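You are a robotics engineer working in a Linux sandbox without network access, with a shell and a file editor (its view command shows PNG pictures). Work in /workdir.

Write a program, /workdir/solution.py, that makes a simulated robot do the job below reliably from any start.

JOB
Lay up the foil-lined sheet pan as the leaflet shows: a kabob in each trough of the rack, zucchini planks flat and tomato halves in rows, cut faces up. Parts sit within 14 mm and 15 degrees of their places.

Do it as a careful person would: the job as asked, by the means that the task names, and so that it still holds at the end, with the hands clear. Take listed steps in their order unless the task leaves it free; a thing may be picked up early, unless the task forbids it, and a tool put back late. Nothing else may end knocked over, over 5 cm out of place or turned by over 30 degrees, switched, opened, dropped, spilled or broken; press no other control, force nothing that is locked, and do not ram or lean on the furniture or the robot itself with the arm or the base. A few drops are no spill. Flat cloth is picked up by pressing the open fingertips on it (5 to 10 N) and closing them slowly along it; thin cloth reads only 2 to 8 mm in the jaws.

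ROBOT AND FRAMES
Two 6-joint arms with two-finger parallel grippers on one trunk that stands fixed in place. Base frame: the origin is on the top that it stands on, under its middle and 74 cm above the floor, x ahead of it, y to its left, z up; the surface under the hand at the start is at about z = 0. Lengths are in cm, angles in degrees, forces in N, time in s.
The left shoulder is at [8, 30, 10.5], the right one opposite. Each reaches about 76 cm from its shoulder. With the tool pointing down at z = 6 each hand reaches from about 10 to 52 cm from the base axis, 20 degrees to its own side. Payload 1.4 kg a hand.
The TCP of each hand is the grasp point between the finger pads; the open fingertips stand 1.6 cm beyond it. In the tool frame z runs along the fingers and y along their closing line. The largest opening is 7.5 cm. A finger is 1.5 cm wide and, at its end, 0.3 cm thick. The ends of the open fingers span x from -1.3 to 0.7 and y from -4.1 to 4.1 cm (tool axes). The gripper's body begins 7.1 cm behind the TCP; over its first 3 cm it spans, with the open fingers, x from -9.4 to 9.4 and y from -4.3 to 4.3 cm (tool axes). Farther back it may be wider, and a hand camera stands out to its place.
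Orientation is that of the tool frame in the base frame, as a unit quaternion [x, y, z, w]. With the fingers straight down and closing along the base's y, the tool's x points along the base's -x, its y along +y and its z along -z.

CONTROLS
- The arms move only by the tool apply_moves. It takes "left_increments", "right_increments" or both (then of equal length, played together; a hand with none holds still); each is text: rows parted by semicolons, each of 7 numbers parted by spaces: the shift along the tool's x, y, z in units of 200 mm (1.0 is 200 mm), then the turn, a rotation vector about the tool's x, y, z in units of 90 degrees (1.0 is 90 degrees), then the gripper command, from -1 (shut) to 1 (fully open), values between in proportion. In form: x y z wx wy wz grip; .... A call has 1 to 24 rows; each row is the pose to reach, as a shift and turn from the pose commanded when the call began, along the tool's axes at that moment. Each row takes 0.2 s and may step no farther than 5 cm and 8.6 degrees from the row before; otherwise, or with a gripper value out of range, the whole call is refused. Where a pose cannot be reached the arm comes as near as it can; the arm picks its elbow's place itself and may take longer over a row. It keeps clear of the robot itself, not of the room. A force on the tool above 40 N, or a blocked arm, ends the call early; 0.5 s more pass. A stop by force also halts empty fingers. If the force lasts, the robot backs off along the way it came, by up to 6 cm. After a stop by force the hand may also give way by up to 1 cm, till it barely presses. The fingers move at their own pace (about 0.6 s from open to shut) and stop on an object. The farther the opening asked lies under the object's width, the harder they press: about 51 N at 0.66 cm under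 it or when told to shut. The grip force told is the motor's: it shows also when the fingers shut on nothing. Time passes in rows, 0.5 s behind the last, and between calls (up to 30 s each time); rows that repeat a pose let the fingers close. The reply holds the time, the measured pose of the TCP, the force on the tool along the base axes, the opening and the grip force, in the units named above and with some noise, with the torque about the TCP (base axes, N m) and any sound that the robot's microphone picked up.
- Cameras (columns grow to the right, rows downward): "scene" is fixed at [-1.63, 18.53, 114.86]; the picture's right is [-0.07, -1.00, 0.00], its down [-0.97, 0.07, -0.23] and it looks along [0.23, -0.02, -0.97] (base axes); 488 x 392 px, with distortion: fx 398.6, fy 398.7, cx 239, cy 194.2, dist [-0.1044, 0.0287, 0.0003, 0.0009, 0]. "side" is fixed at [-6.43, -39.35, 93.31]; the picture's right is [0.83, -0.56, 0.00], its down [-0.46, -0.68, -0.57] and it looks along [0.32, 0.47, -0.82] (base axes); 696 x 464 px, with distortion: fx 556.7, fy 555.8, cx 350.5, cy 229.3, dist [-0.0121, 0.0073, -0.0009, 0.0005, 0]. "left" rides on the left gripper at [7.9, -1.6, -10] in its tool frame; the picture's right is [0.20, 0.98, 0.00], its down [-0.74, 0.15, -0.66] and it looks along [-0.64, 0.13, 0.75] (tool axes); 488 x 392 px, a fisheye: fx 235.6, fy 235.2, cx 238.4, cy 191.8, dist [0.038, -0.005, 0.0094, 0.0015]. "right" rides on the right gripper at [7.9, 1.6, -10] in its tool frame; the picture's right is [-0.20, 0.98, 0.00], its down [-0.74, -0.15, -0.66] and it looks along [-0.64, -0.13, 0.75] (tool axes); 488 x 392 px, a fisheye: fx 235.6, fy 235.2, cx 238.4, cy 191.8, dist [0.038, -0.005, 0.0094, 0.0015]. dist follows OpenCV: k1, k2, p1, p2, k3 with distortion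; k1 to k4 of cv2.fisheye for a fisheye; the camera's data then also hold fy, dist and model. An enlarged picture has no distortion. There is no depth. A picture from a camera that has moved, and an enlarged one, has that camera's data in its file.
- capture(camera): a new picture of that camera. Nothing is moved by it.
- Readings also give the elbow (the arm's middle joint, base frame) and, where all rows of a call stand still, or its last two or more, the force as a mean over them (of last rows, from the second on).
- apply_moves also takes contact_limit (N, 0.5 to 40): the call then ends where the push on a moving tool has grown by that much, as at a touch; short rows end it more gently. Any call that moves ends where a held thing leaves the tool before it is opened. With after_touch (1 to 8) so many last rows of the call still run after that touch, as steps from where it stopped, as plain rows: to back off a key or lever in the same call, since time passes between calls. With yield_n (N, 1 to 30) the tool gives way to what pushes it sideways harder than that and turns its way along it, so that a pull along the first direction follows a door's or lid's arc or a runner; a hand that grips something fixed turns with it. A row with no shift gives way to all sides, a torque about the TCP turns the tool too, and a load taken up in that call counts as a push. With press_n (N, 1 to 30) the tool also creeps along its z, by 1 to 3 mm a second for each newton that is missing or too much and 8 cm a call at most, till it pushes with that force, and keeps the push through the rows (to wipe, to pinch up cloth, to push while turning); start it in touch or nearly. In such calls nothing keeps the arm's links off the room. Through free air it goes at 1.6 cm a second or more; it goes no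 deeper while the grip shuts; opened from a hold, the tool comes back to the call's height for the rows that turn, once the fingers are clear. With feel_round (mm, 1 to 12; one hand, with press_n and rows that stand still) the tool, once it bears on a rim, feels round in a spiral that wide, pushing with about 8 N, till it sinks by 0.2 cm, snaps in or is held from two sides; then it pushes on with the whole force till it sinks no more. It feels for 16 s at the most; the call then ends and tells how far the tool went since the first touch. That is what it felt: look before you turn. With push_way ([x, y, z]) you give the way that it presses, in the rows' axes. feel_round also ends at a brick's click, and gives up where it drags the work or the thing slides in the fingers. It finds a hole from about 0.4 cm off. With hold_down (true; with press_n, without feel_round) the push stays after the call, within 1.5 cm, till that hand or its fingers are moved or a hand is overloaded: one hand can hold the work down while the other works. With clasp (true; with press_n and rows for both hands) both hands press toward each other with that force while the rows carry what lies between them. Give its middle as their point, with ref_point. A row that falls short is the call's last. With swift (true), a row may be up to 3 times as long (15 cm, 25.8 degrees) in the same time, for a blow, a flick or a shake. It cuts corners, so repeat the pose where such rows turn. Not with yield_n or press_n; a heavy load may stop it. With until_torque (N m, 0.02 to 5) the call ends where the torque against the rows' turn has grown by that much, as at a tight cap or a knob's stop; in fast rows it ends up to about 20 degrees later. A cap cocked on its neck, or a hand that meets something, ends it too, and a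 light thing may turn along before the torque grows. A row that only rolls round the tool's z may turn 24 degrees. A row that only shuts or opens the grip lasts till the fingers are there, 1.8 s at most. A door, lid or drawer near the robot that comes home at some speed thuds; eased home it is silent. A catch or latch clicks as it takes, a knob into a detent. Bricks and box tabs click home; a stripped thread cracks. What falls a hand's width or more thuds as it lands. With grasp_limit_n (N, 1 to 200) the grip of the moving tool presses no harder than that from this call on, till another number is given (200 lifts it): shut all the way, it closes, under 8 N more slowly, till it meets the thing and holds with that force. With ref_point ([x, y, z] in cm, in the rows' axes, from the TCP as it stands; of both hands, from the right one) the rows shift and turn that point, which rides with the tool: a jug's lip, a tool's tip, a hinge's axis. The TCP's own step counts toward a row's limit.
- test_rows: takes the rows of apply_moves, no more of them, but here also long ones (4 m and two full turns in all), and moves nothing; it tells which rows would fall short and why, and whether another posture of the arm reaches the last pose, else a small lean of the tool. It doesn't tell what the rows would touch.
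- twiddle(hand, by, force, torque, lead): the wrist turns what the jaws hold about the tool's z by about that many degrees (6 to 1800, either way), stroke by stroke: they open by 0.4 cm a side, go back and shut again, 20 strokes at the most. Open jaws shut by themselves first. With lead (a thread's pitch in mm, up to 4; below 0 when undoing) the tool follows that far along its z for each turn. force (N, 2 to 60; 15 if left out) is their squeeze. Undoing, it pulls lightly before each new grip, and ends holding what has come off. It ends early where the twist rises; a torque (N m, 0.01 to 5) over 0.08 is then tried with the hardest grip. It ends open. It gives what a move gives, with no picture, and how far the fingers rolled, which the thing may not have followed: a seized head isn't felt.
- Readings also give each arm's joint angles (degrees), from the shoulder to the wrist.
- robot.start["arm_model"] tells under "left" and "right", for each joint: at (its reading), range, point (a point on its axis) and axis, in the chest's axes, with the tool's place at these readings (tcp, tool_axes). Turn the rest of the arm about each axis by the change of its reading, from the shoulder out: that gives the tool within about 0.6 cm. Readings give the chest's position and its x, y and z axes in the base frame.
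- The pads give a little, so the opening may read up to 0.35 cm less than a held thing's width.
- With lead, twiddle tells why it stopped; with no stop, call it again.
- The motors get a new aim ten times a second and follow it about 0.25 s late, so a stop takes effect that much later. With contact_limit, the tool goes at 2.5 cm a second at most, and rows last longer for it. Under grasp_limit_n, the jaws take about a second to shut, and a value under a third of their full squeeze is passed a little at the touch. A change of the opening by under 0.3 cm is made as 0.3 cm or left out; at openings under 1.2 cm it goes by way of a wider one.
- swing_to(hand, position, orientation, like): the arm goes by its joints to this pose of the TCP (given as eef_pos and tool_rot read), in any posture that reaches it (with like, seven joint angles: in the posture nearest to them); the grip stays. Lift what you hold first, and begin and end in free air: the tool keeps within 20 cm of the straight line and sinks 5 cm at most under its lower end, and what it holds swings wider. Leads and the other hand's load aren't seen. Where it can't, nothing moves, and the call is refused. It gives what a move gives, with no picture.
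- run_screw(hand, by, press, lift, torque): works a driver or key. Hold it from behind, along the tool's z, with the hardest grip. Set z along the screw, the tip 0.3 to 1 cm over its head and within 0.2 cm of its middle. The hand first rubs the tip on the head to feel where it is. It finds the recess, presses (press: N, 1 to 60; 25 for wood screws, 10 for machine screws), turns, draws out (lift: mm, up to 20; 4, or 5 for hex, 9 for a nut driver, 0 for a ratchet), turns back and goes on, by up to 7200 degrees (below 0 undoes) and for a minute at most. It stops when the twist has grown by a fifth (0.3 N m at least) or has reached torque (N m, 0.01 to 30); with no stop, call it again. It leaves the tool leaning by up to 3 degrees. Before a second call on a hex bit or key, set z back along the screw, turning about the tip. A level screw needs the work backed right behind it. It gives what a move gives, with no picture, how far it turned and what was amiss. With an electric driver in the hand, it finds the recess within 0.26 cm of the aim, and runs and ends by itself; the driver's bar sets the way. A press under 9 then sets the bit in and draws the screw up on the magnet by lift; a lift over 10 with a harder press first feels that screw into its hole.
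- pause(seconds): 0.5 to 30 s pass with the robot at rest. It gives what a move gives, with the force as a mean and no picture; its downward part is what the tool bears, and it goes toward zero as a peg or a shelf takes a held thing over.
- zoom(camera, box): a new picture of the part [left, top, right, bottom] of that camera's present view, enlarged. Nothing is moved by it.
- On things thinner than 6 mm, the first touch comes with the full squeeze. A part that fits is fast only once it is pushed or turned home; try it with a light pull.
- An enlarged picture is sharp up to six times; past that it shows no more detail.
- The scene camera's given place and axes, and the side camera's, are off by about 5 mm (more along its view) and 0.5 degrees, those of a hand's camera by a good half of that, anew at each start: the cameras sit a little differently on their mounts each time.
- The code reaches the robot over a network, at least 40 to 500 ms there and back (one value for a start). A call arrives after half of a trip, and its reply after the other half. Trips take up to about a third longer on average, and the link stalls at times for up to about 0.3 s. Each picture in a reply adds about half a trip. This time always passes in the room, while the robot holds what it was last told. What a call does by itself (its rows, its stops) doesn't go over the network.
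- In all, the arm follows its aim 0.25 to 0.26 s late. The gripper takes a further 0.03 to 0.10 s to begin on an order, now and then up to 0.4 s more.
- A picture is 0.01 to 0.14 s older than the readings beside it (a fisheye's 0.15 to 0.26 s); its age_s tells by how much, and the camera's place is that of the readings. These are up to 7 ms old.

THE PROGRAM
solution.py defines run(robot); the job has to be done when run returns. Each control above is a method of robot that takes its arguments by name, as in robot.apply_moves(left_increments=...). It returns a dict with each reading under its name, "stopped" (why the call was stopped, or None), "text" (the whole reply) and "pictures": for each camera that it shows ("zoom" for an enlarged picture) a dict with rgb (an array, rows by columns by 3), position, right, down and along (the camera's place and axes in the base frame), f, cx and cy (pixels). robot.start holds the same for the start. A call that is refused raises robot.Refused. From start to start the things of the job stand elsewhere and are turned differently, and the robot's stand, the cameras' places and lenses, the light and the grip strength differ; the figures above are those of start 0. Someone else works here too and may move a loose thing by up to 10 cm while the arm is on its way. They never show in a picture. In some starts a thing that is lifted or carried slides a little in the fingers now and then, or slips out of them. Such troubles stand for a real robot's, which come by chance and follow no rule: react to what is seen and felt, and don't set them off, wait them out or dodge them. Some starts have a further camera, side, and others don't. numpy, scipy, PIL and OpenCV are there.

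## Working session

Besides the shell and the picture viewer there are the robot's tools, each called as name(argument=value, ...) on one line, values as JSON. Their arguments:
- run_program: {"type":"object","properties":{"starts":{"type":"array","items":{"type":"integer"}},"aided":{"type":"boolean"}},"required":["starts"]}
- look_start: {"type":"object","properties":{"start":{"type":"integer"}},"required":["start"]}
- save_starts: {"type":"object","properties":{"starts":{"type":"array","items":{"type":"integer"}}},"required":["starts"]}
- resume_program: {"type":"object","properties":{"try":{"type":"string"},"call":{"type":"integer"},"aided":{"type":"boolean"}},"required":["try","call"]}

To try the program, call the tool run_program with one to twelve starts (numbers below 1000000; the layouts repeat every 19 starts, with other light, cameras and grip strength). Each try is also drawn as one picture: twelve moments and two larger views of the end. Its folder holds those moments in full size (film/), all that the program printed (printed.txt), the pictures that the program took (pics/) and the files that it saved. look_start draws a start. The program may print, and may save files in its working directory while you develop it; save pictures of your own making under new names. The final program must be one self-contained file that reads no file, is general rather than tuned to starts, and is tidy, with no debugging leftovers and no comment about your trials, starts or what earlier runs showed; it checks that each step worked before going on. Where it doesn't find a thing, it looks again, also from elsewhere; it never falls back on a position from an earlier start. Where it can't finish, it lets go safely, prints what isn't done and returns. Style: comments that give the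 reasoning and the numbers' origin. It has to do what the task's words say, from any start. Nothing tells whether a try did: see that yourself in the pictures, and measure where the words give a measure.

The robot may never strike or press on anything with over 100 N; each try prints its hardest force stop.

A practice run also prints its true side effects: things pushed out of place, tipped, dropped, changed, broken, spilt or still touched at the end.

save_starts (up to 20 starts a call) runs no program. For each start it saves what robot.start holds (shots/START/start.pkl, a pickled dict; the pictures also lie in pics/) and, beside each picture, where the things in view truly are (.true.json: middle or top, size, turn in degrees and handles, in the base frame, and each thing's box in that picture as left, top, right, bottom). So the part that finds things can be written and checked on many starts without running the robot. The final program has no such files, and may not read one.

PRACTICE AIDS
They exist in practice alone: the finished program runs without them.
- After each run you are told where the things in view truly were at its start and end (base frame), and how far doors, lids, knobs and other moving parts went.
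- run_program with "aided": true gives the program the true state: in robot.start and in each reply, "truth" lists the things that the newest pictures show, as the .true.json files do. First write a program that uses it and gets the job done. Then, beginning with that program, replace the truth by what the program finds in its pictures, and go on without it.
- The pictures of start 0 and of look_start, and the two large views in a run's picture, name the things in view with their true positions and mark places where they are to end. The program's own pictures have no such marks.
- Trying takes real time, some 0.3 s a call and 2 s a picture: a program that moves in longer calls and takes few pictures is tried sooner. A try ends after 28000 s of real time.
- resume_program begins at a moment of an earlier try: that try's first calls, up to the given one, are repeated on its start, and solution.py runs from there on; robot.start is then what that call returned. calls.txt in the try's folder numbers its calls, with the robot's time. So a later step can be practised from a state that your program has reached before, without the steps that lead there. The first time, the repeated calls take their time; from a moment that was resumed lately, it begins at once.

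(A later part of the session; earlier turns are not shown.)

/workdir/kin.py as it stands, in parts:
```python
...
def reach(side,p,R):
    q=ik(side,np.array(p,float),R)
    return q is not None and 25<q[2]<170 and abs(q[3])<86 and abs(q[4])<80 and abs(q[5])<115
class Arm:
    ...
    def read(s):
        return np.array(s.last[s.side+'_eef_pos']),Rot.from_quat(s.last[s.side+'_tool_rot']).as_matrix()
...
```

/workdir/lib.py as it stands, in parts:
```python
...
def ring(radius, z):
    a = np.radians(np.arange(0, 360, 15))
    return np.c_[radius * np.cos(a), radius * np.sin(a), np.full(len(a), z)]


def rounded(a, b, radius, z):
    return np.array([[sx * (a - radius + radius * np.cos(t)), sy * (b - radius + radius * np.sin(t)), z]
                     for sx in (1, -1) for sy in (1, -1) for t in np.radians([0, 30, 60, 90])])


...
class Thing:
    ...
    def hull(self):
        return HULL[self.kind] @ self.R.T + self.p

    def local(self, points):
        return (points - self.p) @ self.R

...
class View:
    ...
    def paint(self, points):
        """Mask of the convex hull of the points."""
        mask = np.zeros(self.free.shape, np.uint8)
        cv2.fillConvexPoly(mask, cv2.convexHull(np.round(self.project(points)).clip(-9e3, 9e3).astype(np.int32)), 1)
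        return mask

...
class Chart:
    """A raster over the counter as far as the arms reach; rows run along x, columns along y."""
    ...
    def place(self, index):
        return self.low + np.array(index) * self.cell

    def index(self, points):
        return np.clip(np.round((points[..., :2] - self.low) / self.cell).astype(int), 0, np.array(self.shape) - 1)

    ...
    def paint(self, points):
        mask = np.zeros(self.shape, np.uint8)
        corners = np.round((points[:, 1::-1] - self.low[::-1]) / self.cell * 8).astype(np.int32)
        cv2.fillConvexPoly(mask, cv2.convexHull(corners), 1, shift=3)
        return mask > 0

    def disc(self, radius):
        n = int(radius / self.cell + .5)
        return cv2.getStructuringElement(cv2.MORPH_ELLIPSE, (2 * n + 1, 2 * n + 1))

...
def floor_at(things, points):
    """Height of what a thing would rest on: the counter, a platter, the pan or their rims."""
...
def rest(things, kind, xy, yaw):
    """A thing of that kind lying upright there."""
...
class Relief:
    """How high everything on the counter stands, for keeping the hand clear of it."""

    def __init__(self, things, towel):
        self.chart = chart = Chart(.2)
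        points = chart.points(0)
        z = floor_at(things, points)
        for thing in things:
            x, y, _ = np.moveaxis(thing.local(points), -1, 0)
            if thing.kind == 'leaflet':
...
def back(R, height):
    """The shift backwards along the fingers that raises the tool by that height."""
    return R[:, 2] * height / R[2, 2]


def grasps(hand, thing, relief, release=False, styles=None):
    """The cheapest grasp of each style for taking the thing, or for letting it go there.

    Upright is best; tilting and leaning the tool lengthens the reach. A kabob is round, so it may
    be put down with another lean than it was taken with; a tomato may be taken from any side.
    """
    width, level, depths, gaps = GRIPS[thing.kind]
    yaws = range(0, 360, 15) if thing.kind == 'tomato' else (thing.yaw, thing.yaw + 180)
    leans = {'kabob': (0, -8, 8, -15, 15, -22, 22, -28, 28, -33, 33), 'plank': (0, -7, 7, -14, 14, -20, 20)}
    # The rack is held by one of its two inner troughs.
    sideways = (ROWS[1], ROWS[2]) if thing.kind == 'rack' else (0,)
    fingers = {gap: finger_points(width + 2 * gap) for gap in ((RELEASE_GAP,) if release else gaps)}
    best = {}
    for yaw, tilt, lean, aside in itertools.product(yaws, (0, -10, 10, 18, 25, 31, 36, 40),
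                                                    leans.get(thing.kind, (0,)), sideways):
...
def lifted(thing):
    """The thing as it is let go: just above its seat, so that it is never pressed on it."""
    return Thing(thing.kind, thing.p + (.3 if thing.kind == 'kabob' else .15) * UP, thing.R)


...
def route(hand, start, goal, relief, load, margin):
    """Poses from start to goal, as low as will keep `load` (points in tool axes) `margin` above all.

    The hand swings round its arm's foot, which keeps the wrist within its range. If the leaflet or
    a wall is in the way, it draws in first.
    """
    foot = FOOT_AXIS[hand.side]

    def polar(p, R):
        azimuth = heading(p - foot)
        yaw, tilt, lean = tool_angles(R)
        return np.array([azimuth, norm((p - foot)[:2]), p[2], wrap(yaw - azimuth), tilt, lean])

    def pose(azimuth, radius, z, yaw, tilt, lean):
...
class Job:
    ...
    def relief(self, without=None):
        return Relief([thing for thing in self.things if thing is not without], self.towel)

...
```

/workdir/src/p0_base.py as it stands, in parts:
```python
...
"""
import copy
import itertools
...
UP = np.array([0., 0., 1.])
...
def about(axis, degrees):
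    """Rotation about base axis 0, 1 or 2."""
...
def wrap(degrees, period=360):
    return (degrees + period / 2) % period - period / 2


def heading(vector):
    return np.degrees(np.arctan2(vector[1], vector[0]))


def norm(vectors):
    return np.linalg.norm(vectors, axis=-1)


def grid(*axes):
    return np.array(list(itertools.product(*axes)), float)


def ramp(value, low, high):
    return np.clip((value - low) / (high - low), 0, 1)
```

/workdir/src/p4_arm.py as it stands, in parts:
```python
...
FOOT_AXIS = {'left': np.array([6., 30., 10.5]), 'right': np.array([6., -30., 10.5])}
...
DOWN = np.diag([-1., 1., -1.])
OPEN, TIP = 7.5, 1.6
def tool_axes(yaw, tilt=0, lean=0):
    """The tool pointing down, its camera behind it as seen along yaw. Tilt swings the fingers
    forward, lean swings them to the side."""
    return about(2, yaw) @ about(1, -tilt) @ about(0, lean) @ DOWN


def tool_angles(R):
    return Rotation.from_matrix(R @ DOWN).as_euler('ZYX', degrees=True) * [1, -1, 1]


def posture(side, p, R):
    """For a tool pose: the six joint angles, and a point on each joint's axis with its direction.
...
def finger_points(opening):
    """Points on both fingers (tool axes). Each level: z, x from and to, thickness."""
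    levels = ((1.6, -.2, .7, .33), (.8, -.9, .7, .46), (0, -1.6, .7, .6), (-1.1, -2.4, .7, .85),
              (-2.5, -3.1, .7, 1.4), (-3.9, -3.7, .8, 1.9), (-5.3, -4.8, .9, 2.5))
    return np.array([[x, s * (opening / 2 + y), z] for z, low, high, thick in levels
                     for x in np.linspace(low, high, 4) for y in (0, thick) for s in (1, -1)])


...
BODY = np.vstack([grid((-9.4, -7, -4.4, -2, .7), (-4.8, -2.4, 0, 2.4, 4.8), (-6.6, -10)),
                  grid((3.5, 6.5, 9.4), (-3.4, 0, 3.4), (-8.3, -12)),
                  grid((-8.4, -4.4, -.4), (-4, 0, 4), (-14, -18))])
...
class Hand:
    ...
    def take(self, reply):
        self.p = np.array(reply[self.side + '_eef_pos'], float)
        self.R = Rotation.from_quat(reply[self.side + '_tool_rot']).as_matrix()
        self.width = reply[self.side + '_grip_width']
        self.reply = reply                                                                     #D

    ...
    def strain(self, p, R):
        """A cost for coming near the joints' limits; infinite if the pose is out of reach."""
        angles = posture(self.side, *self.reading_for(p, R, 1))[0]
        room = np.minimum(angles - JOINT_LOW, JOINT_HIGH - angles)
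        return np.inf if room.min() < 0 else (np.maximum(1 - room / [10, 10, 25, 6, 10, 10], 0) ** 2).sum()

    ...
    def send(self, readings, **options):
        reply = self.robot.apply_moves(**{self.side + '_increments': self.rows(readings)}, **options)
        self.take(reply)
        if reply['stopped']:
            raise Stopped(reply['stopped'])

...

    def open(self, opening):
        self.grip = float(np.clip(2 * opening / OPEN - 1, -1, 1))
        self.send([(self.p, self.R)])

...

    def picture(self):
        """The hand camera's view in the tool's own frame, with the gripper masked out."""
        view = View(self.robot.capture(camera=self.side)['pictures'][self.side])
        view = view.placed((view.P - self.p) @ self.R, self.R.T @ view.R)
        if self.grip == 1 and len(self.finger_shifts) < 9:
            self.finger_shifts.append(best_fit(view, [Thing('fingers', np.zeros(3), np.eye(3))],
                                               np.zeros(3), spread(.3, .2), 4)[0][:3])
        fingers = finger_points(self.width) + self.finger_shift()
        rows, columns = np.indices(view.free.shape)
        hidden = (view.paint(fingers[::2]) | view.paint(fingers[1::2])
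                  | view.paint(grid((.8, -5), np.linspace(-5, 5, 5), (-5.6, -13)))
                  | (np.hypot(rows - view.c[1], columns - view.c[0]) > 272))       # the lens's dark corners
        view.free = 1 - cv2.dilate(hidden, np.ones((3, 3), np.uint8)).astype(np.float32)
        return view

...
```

View /workdir/v/leafs.png

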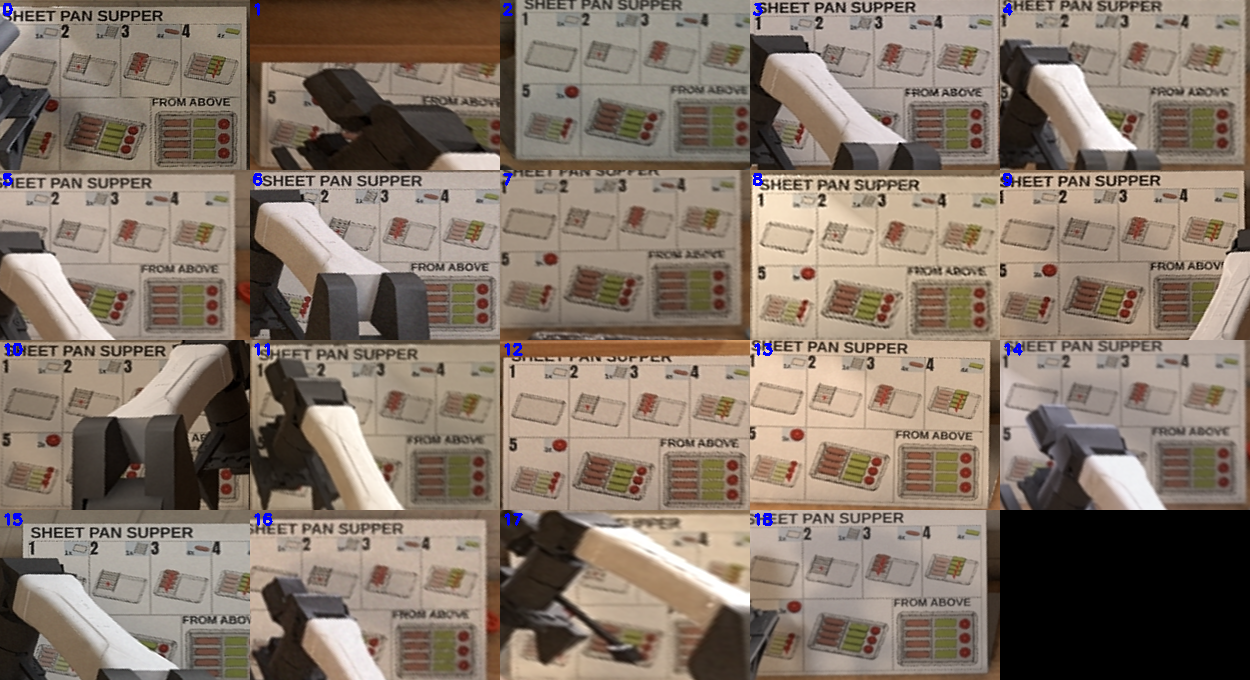

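```bash
cd /workdir; python3 - <<'E'
import re
def sub(f,a,b,n=1):
    s=open(f).read();assert s.count(a)>=1,(f,a);open(f,'w').write(s.replace(a,b) if n==0 else s.replace(a,b,n))
f='src/p4_arm.py'
sub(f,"return about(2, yaw) @ about(1, -tilt) @ about(0, lean) @ DOWN","return about(2, yaw) @ about(0, lean) @ about(1, -tilt) @ DOWN")
sub(f,"    return Rotation.from_matrix(R @ DOWN).as_euler('ZYX', degrees=True) * [1, -1, 1]",
"    yaw, lean, tilt = Rotation.from_matrix(R @ DOWN).as_euler('ZXY', degrees=True)\n    return yaw, -tilt, lean")
sub(f,"        self.width = reply[self.side + '_grip_width']\n","        self.width, self.force = reply[self.side + '_grip_width'], reply[self.side + '_gripper_force']\n")
s=open(f).read()
a=s.index("    def open(self, opening):");b=s.index("    def picture(self):")
s=s[:a]+'''    def jaws(self, opening):
        """Sets the opening, and waits for the fingers, which at times start late."""
        self.grip = float(np.clip(2 * opening / OPEN - 1, -1, 1))
        self.send([(self.p, self.R)])
        if abs(self.width - opening) > .15:
            self.take(self.robot.pause(seconds=.6))

    def holds(self):
        """Whether the jaws press on something; empty, they read under 0.7 N."""
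        for _ in range(2):
            if self.force > 1.2:
                return True
            self.take(self.robot.pause(seconds=.5))
        return False

'''+s[b:]
open(f,'w').write(s)
E
cat > src/p5_plan.py <<'E'

# ---------------------------------------------------------------- planning

class Relief:
    """How high everything on the counter stands, for keeping the hand clear of it."""

    def __init__(self, things, towel):
        self.chart = chart = Chart(.2)
        points = chart.points(0)
        z = floor_at(things, points)
        for thing in things:
            if thing.kind == 'leaflet':
                x, y, _ = np.moveaxis(thing.local(points), -1, 0)
                z[(x > 0) & (np.abs(y) < 21)] = np.minimum(x * 1.75 + .5, 27)[(x > 0) & (np.abs(y) < 21)]
                z[x > 20.5] = 99                        # it stands with its back to the wall
            elif thing.kind == 'rack':
                x, y, _ = np.moveaxis(thing.local(points), -1, 0)
                inside = (np.abs(x) < 6.2) & (np.abs(y) < 9.4)
                z[inside & (np.abs(y[..., None] - ROWS).min(-1) < 1.65)] = thing.p[2] + RIM_Z
                z[inside & (np.abs(x) > 5.9)] = thing.p[2] + 1.3
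        for thing in things:
            if thing.kind in FOOD:
                area = chart.paint(thing.hull())
                z[area] = np.maximum(z[area], thing.hull()[:, 2].max())
        cloth = np.zeros(chart.shape, np.uint8)
        cloth[tuple(chart.index(towel).T)] = 1
        z = np.maximum(z, 5 * cv2.dilate(cloth, chart.disc(.8)))
        # The robot's own feet and mast, and the wall to its right, which is 63 cm away or more.
        for foot in FOOT_AXIS.values():
            z[norm(points[..., :2] - foot[:2]) < 5.5] = 15
        z[norm(points) < 5] = 40
        z[points[..., 1] < min([-62] + [thing.p[1] - 13 for thing in things if thing.kind in FOOD])] = 99
        self.heights = {margin: cv2.dilate(z.astype(np.float32), chart.disc(margin)) for margin in (.2, .5, 1.3)}

    def room(self, points, margin):
        """How far each point is above all that lies within the margin of it."""
        return points[:, 2] - self.heights[margin][tuple(self.chart.index(points).T)]

    def body_room(self, side, p, R):
        elbow, forearm, wrist = posture(side, p, R)[1][2:5]
        links = np.array([(elbow + forearm) / 2, forearm, wrist])[:, None] + ring(4, -3)[::4]
        return self.room(np.vstack([BODY @ R.T + p, links.reshape(-1, 3)]), 1.3)


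def overlap(a, b, margin):
    """Whether two things come within the margin of each other, seen from above."""
    grown = (a.hull()[:, None] + ring(margin, 0)[::3]).reshape(-1, 3)
    outlines = [cv2.convexHull(points[:, :2].astype(np.float32)) for points in (grown, b.hull())]
    return cv2.intersectConvexConvex(*outlines)[0] > 0


# Per kind: the width between the pads, the height above the middle at which they bear (the widest
# part), how far the fingertips may reach past that (best first), and the gaps to try beside it.
GRIPS = {'rack': (3.5, RIM_Z, (1., .7), (.38,)),
         'kabob': (3.1, 0., (.9, .6, .3), (1., .6, .3)),
         'plank': (3.7, .6, (1., .75, .5), (1., .6, .3)),
         'tomato': (4.8, .8, (1.2, .9, .6), (.9, .6, .3))}
TILTS = (0, -10, 10, 18, -20, 25, -30, 31, 36, 40, 44)
LEANS = {'kabob': (0, -8, 8, -15, 15, -22, 22, -28, 28, -33, 33), 'plank': (0, -7, 7, -14, 14, -20, 20)}
RELEASE_GAP = .25
LIFT = 1.5
HOVER = 3.5         # the fingertips then clear any food that lies on the counter or a platter

# What must be the same where a thing is taken and where it is put down: the tool's tilt and lean,
# where it holds the thing (along and across, from its middle) and how deep the fingers reach.
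Style = collections.namedtuple('Style', 'tilt lean along across depth')
# A hand's pose round a thing. With a skew, the closing jaws turn the thing by that angle.
Grasp = collections.namedtuple('Grasp', 'cost hand style p R opening skew')
Plan = collections.namedtuple('Plan', 'cost thing take put place')


def back(R, height):
    """The shift backwards along the fingers that raises the tool by that height."""
    return R[:, 2] * height / R[2, 2]


def grasps(hand, thing, relief, release=False, styles=None, stretch=False):
    """The cheapest grasp of each style for taking the thing, or for letting it go there.

    Upright is best; tilting and leaning the tool lengthens the reach. A kabob is round, so it may
    be put down with another lean than it was taken with; a tomato may be taken from any side.
    With stretch, a long thing may also be taken askew or near one end.
    """
    width, level, depths, gaps = GRIPS[thing.kind]
    yaws = range(0, 360, 15) if thing.kind == 'tomato' else (thing.yaw, thing.yaw + 180)
    holds = [(0, y) for y in ROWS[1:3]] if thing.kind == 'rack' else [(0, 0)]       # the rack's inner troughs
    skews = (0,)
    if stretch and thing.kind in LEANS:
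        holds, skews = [(x, 0) for x in (0, -1.5, 1.5, -2.8, 2.8)], (0, -18, 18, -32, 32)
    if styles is not None:
        holds = {(style.along, style.across) for style in styles}
    best = {}
    for yaw, tilt, lean, hold, skew in itertools.product(yaws, TILTS, LEANS.get(thing.kind, (0,)), holds, skews):
        choices = [Style(tilt, 0 if thing.kind == 'kabob' else lean, *hold, depth) for depth in depths]
        choices = [style for style in choices if styles is None or style in styles]
        if not choices or norm(thing.p - FOOT_AXIS[hand.side]) > 72:
            continue
        R = tool_axes(yaw + skew, tilt, lean)
        centre = thing.p + about(2, yaw) @ [*hold, level] - .1 * R[:, 0]
        # An empty hand comes and goes along its fingers; a load goes straight up and down.
        p = centre - (TIP - depths[0]) * R[:, 2]
        base = hand.strain(p, R)
        if (base == np.inf or hand.strain(p + (HOVER + 1 if release else LIFT) * UP, R) == np.inf
                or hand.strain(p + back(R, HOVER + 1), R) == np.inf):
            continue
        base += (tilt / 30) ** 2 + (lean / 14) ** 2 + (skew / 20) ** 2 + abs(hold[0]) / 1.5
        # Askew, the thing is wider between the pads, and their own breadth (2.4) adds to that.
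        span = (width + 2.4 * np.sin(np.radians(abs(skew)))) / np.cos(np.radians(skew))
        for style in choices:
            p = centre - (TIP - style.depth) * R[:, 2]
            body = relief.body_room(hand.side, p, R).min()
            if body < .4:
                continue
            for gap in (RELEASE_GAP,) if release else gaps:
                opening = min(span + 2 * gap, OPEN)
                points = finger_points(opening) @ R.T + p
                tight, roomy = relief.room(points, .2).min(), relief.room(points, .5).min()
                cost = (base + 1.5 * (depths[0] - style.depth) + (0 if release else 1.5 * (gaps[0] - gap) ** 2)
                        + 2 * max(.35 - tight, 0) + .6 * ramp(-roomy, 0, .5) + .5 * max(1.5 - body, 0))
                if tight > .08 and (style not in best or cost < best[style].cost):
                    best[style] = Grasp(cost, hand, style, p, R, opening, skew)
    return best


def cheapest(by_style, count):
    return sorted(by_style, key=lambda style: by_style[style].cost)[:count]


def least_cost(options):
    return min((option.cost for option in options), default=np.inf)


def lifted(thing):
    """The thing as it is let go: just above its seat, so that it is never pressed on it."""
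    return Thing(thing.kind, thing.p + (.3 if thing.kind == 'kabob' else .15) * UP, thing.R)


def free_spots(things, relief, thing, near):
    """Places off the pan, on flat ground, where the thing would have room all round; nearest first."""
    ground = [other for other in things if other is not thing]
    spots = grid(np.arange(14, 54, 2.5), np.arange(-45, 60, 2.5))
    round_it = rounded(*(HULL[thing.kind][:, :2].max(0) + .4), 1, 0)
    round_it = np.vstack([(round_it + np.roll(round_it, 1, 0)) / 2, round_it]) * np.array([.3, .65, 1])[:, None, None]
    for xy in spots[np.argsort(norm(spots - near[:2]))]:
        for yaw in (0,) if thing.kind == 'tomato' else (90, 0, 45, 135):
            spot = rest(ground, thing.kind, xy, yaw)
            below = round_it.reshape(-1, 3) @ spot.R.T + spot.p - HALF_HEIGHT[thing.kind] * UP
            if (below[0, 2] < .45 and relief.room(below, 1.3).min() > -.05 and norm(spot.p - thing.p) > 3
                    and not any(pan.kind == 'pan' and overlap(spot, pan, .1) for pan in ground)):
                yield spot


def plans(hands, things, relief, thing, place):
    """Ways to move the thing towards its place, best first.

    What no hand can take and put in one go, or only awkwardly, is first set down within easy
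    reach of the hand that suits its place. With no place given, it is just put out of the way.
    """
    def pairs(takes, puts, target, extra=0):
        return [Plan(takes[style].cost + puts[style].cost + extra, thing, takes[style], puts[style], target)
                for style in takes if style in puts]

    for stretch in (False, True):
        takes = {hand: grasps(hand, thing, relief, stretch=stretch) for hand in hands}
        easiest = min(least_cost(takes[hand].values()) for hand in hands)
        if easiest < 3:
            break
    if easiest == np.inf:
        return []
    found, near = [], thing.p
    if place is not None:
        puts = {hand: grasps(hand, lifted(place), relief, True) for hand in hands}
        found = [plan for hand in hands for plan in pairs(takes[hand], puts[hand], place)]
        finisher = min(hands, key=lambda hand: least_cost(puts[hand].values()))
        if not puts[finisher]:
            return []
        away = thing.p - FOOT_AXIS[finisher.side]
        near = FOOT_AXIS[finisher.side] + 28 * away / norm(away)
    if least_cost(found) > easiest + 2:
        relays = []
        for spot in itertools.islice(free_spots(things, relief, thing, near), 200):
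            onward = 0
            if place is not None:
                again = grasps(finisher, spot, relief, False, cheapest(puts[finisher], 3))
                onward = 1.2 + least_cost(pairs(again, puts[finisher], place))
            for hand in hands if onward < np.inf else ():
                there = grasps(hand, lifted(spot), relief, True, cheapest(takes[hand], 4))
                relays += pairs(takes[hand], there, spot, onward)
            if len(relays) > 30:
                break
        found += relays
    return sorted(found, key=lambda plan: plan.cost)


def route(hand, start, goal, relief, load, margin):
    """Poses from start to goal, as low as will keep `load` (points in tool axes) `margin` above all.

    The hand swings round its arm's foot, which keeps the wrist within its range. At each end it
    may first rise, draw in or out, or step aside, to get clear of the leaflet, a wall or the foot.
    """
    foot = FOOT_AXIS[hand.side]

    def polar(p, R):
        azimuth = heading(p - foot)
        yaw, tilt, lean = tool_angles(R)
        return np.array([azimuth, norm((p - foot)[:2]), p[2], wrap(yaw - azimuth), tilt, lean])

    def pose(azimuth, radius, z, yaw, tilt, lean):
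        return np.r_[foot[:2] + radius * about(2, azimuth)[:2, 0], z], tool_axes(azimuth + yaw, tilt, lean)

    def room(p, R):
        return np.r_[relief.room(load @ R.T + p, 1.3) - margin, relief.body_room(hand.side, p, R) - 1]

    def leg(a, b, least=0, spared=0):
        change = np.abs(b - a)
        count = 1 + int(max(np.hypot(np.radians(change[0]) * max(a[1], b[1]), norm(change[1:3])) / 1.7,
                            (abs(b[0] + b[3] - a[0] - a[3]) + norm(change[4:])) / 3.2))
        for k in sorted(range(1, count + 1), key=lambda k: k * .618 % 1):       # scattered, to fail early
            p, R = pose(*(a + (b - a) * k / count))
            if (room(p, R) < least).any() or (k > spared and hand.strain(p, R) == np.inf):
                return None
        return [pose(*(a + (b - a) * k / count)) for k in range(count + 1)]

    ends = [polar(*start), polar(*goal)]

    @functools.lru_cache(None)
    def way_out(which, rise, radius, aside):
        end = ends[which]
        radius = radius or end[1]
        # The tool may tilt less where it is drawn in or out, and the arm can rise only when it is.
        upright = min(radius / end[1], end[1] / radius) ** 2
        via = np.r_[end[0] + aside, radius, end[2] + rise, end[3], end[4:] * upright]
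        if room(*pose(*via)).min() < 0:
            return None
        # Points that begin close to something may stay as close, but come no closer.
        poses = leg(end, via, np.minimum(room(*pose(*end)), 0) - .05, 1)
        return poses and (via, poses)

    def effort(which, rise, radius, aside):
        return rise + (1 + abs(radius - ends[which][1]) / 8 if radius else 0) + abs(aside) / 5

    options = list(itertools.product((0, 1, 2, 3.5, 5, 8), (0, 46, 38, 30, 24, 19), (0, -15, 15)))
    for first, last in sorted(itertools.product(options, options), key=lambda two: effort(0, *two[0]) + effort(1, *two[1])):
        if way_out(0, *first) and way_out(1, *last):
            (a, out), (b, home) = way_out(0, *first), way_out(1, *last)
            middle = leg(a, b)
            if middle:
                return out[1:] + middle[1:] + home[-2:0:-1] + [goal]
    return None
E
sed -i 's/^import copy$/import collections\nimport copy\nimport functools/' src/p0_base.py
```

```text
(no output)
```

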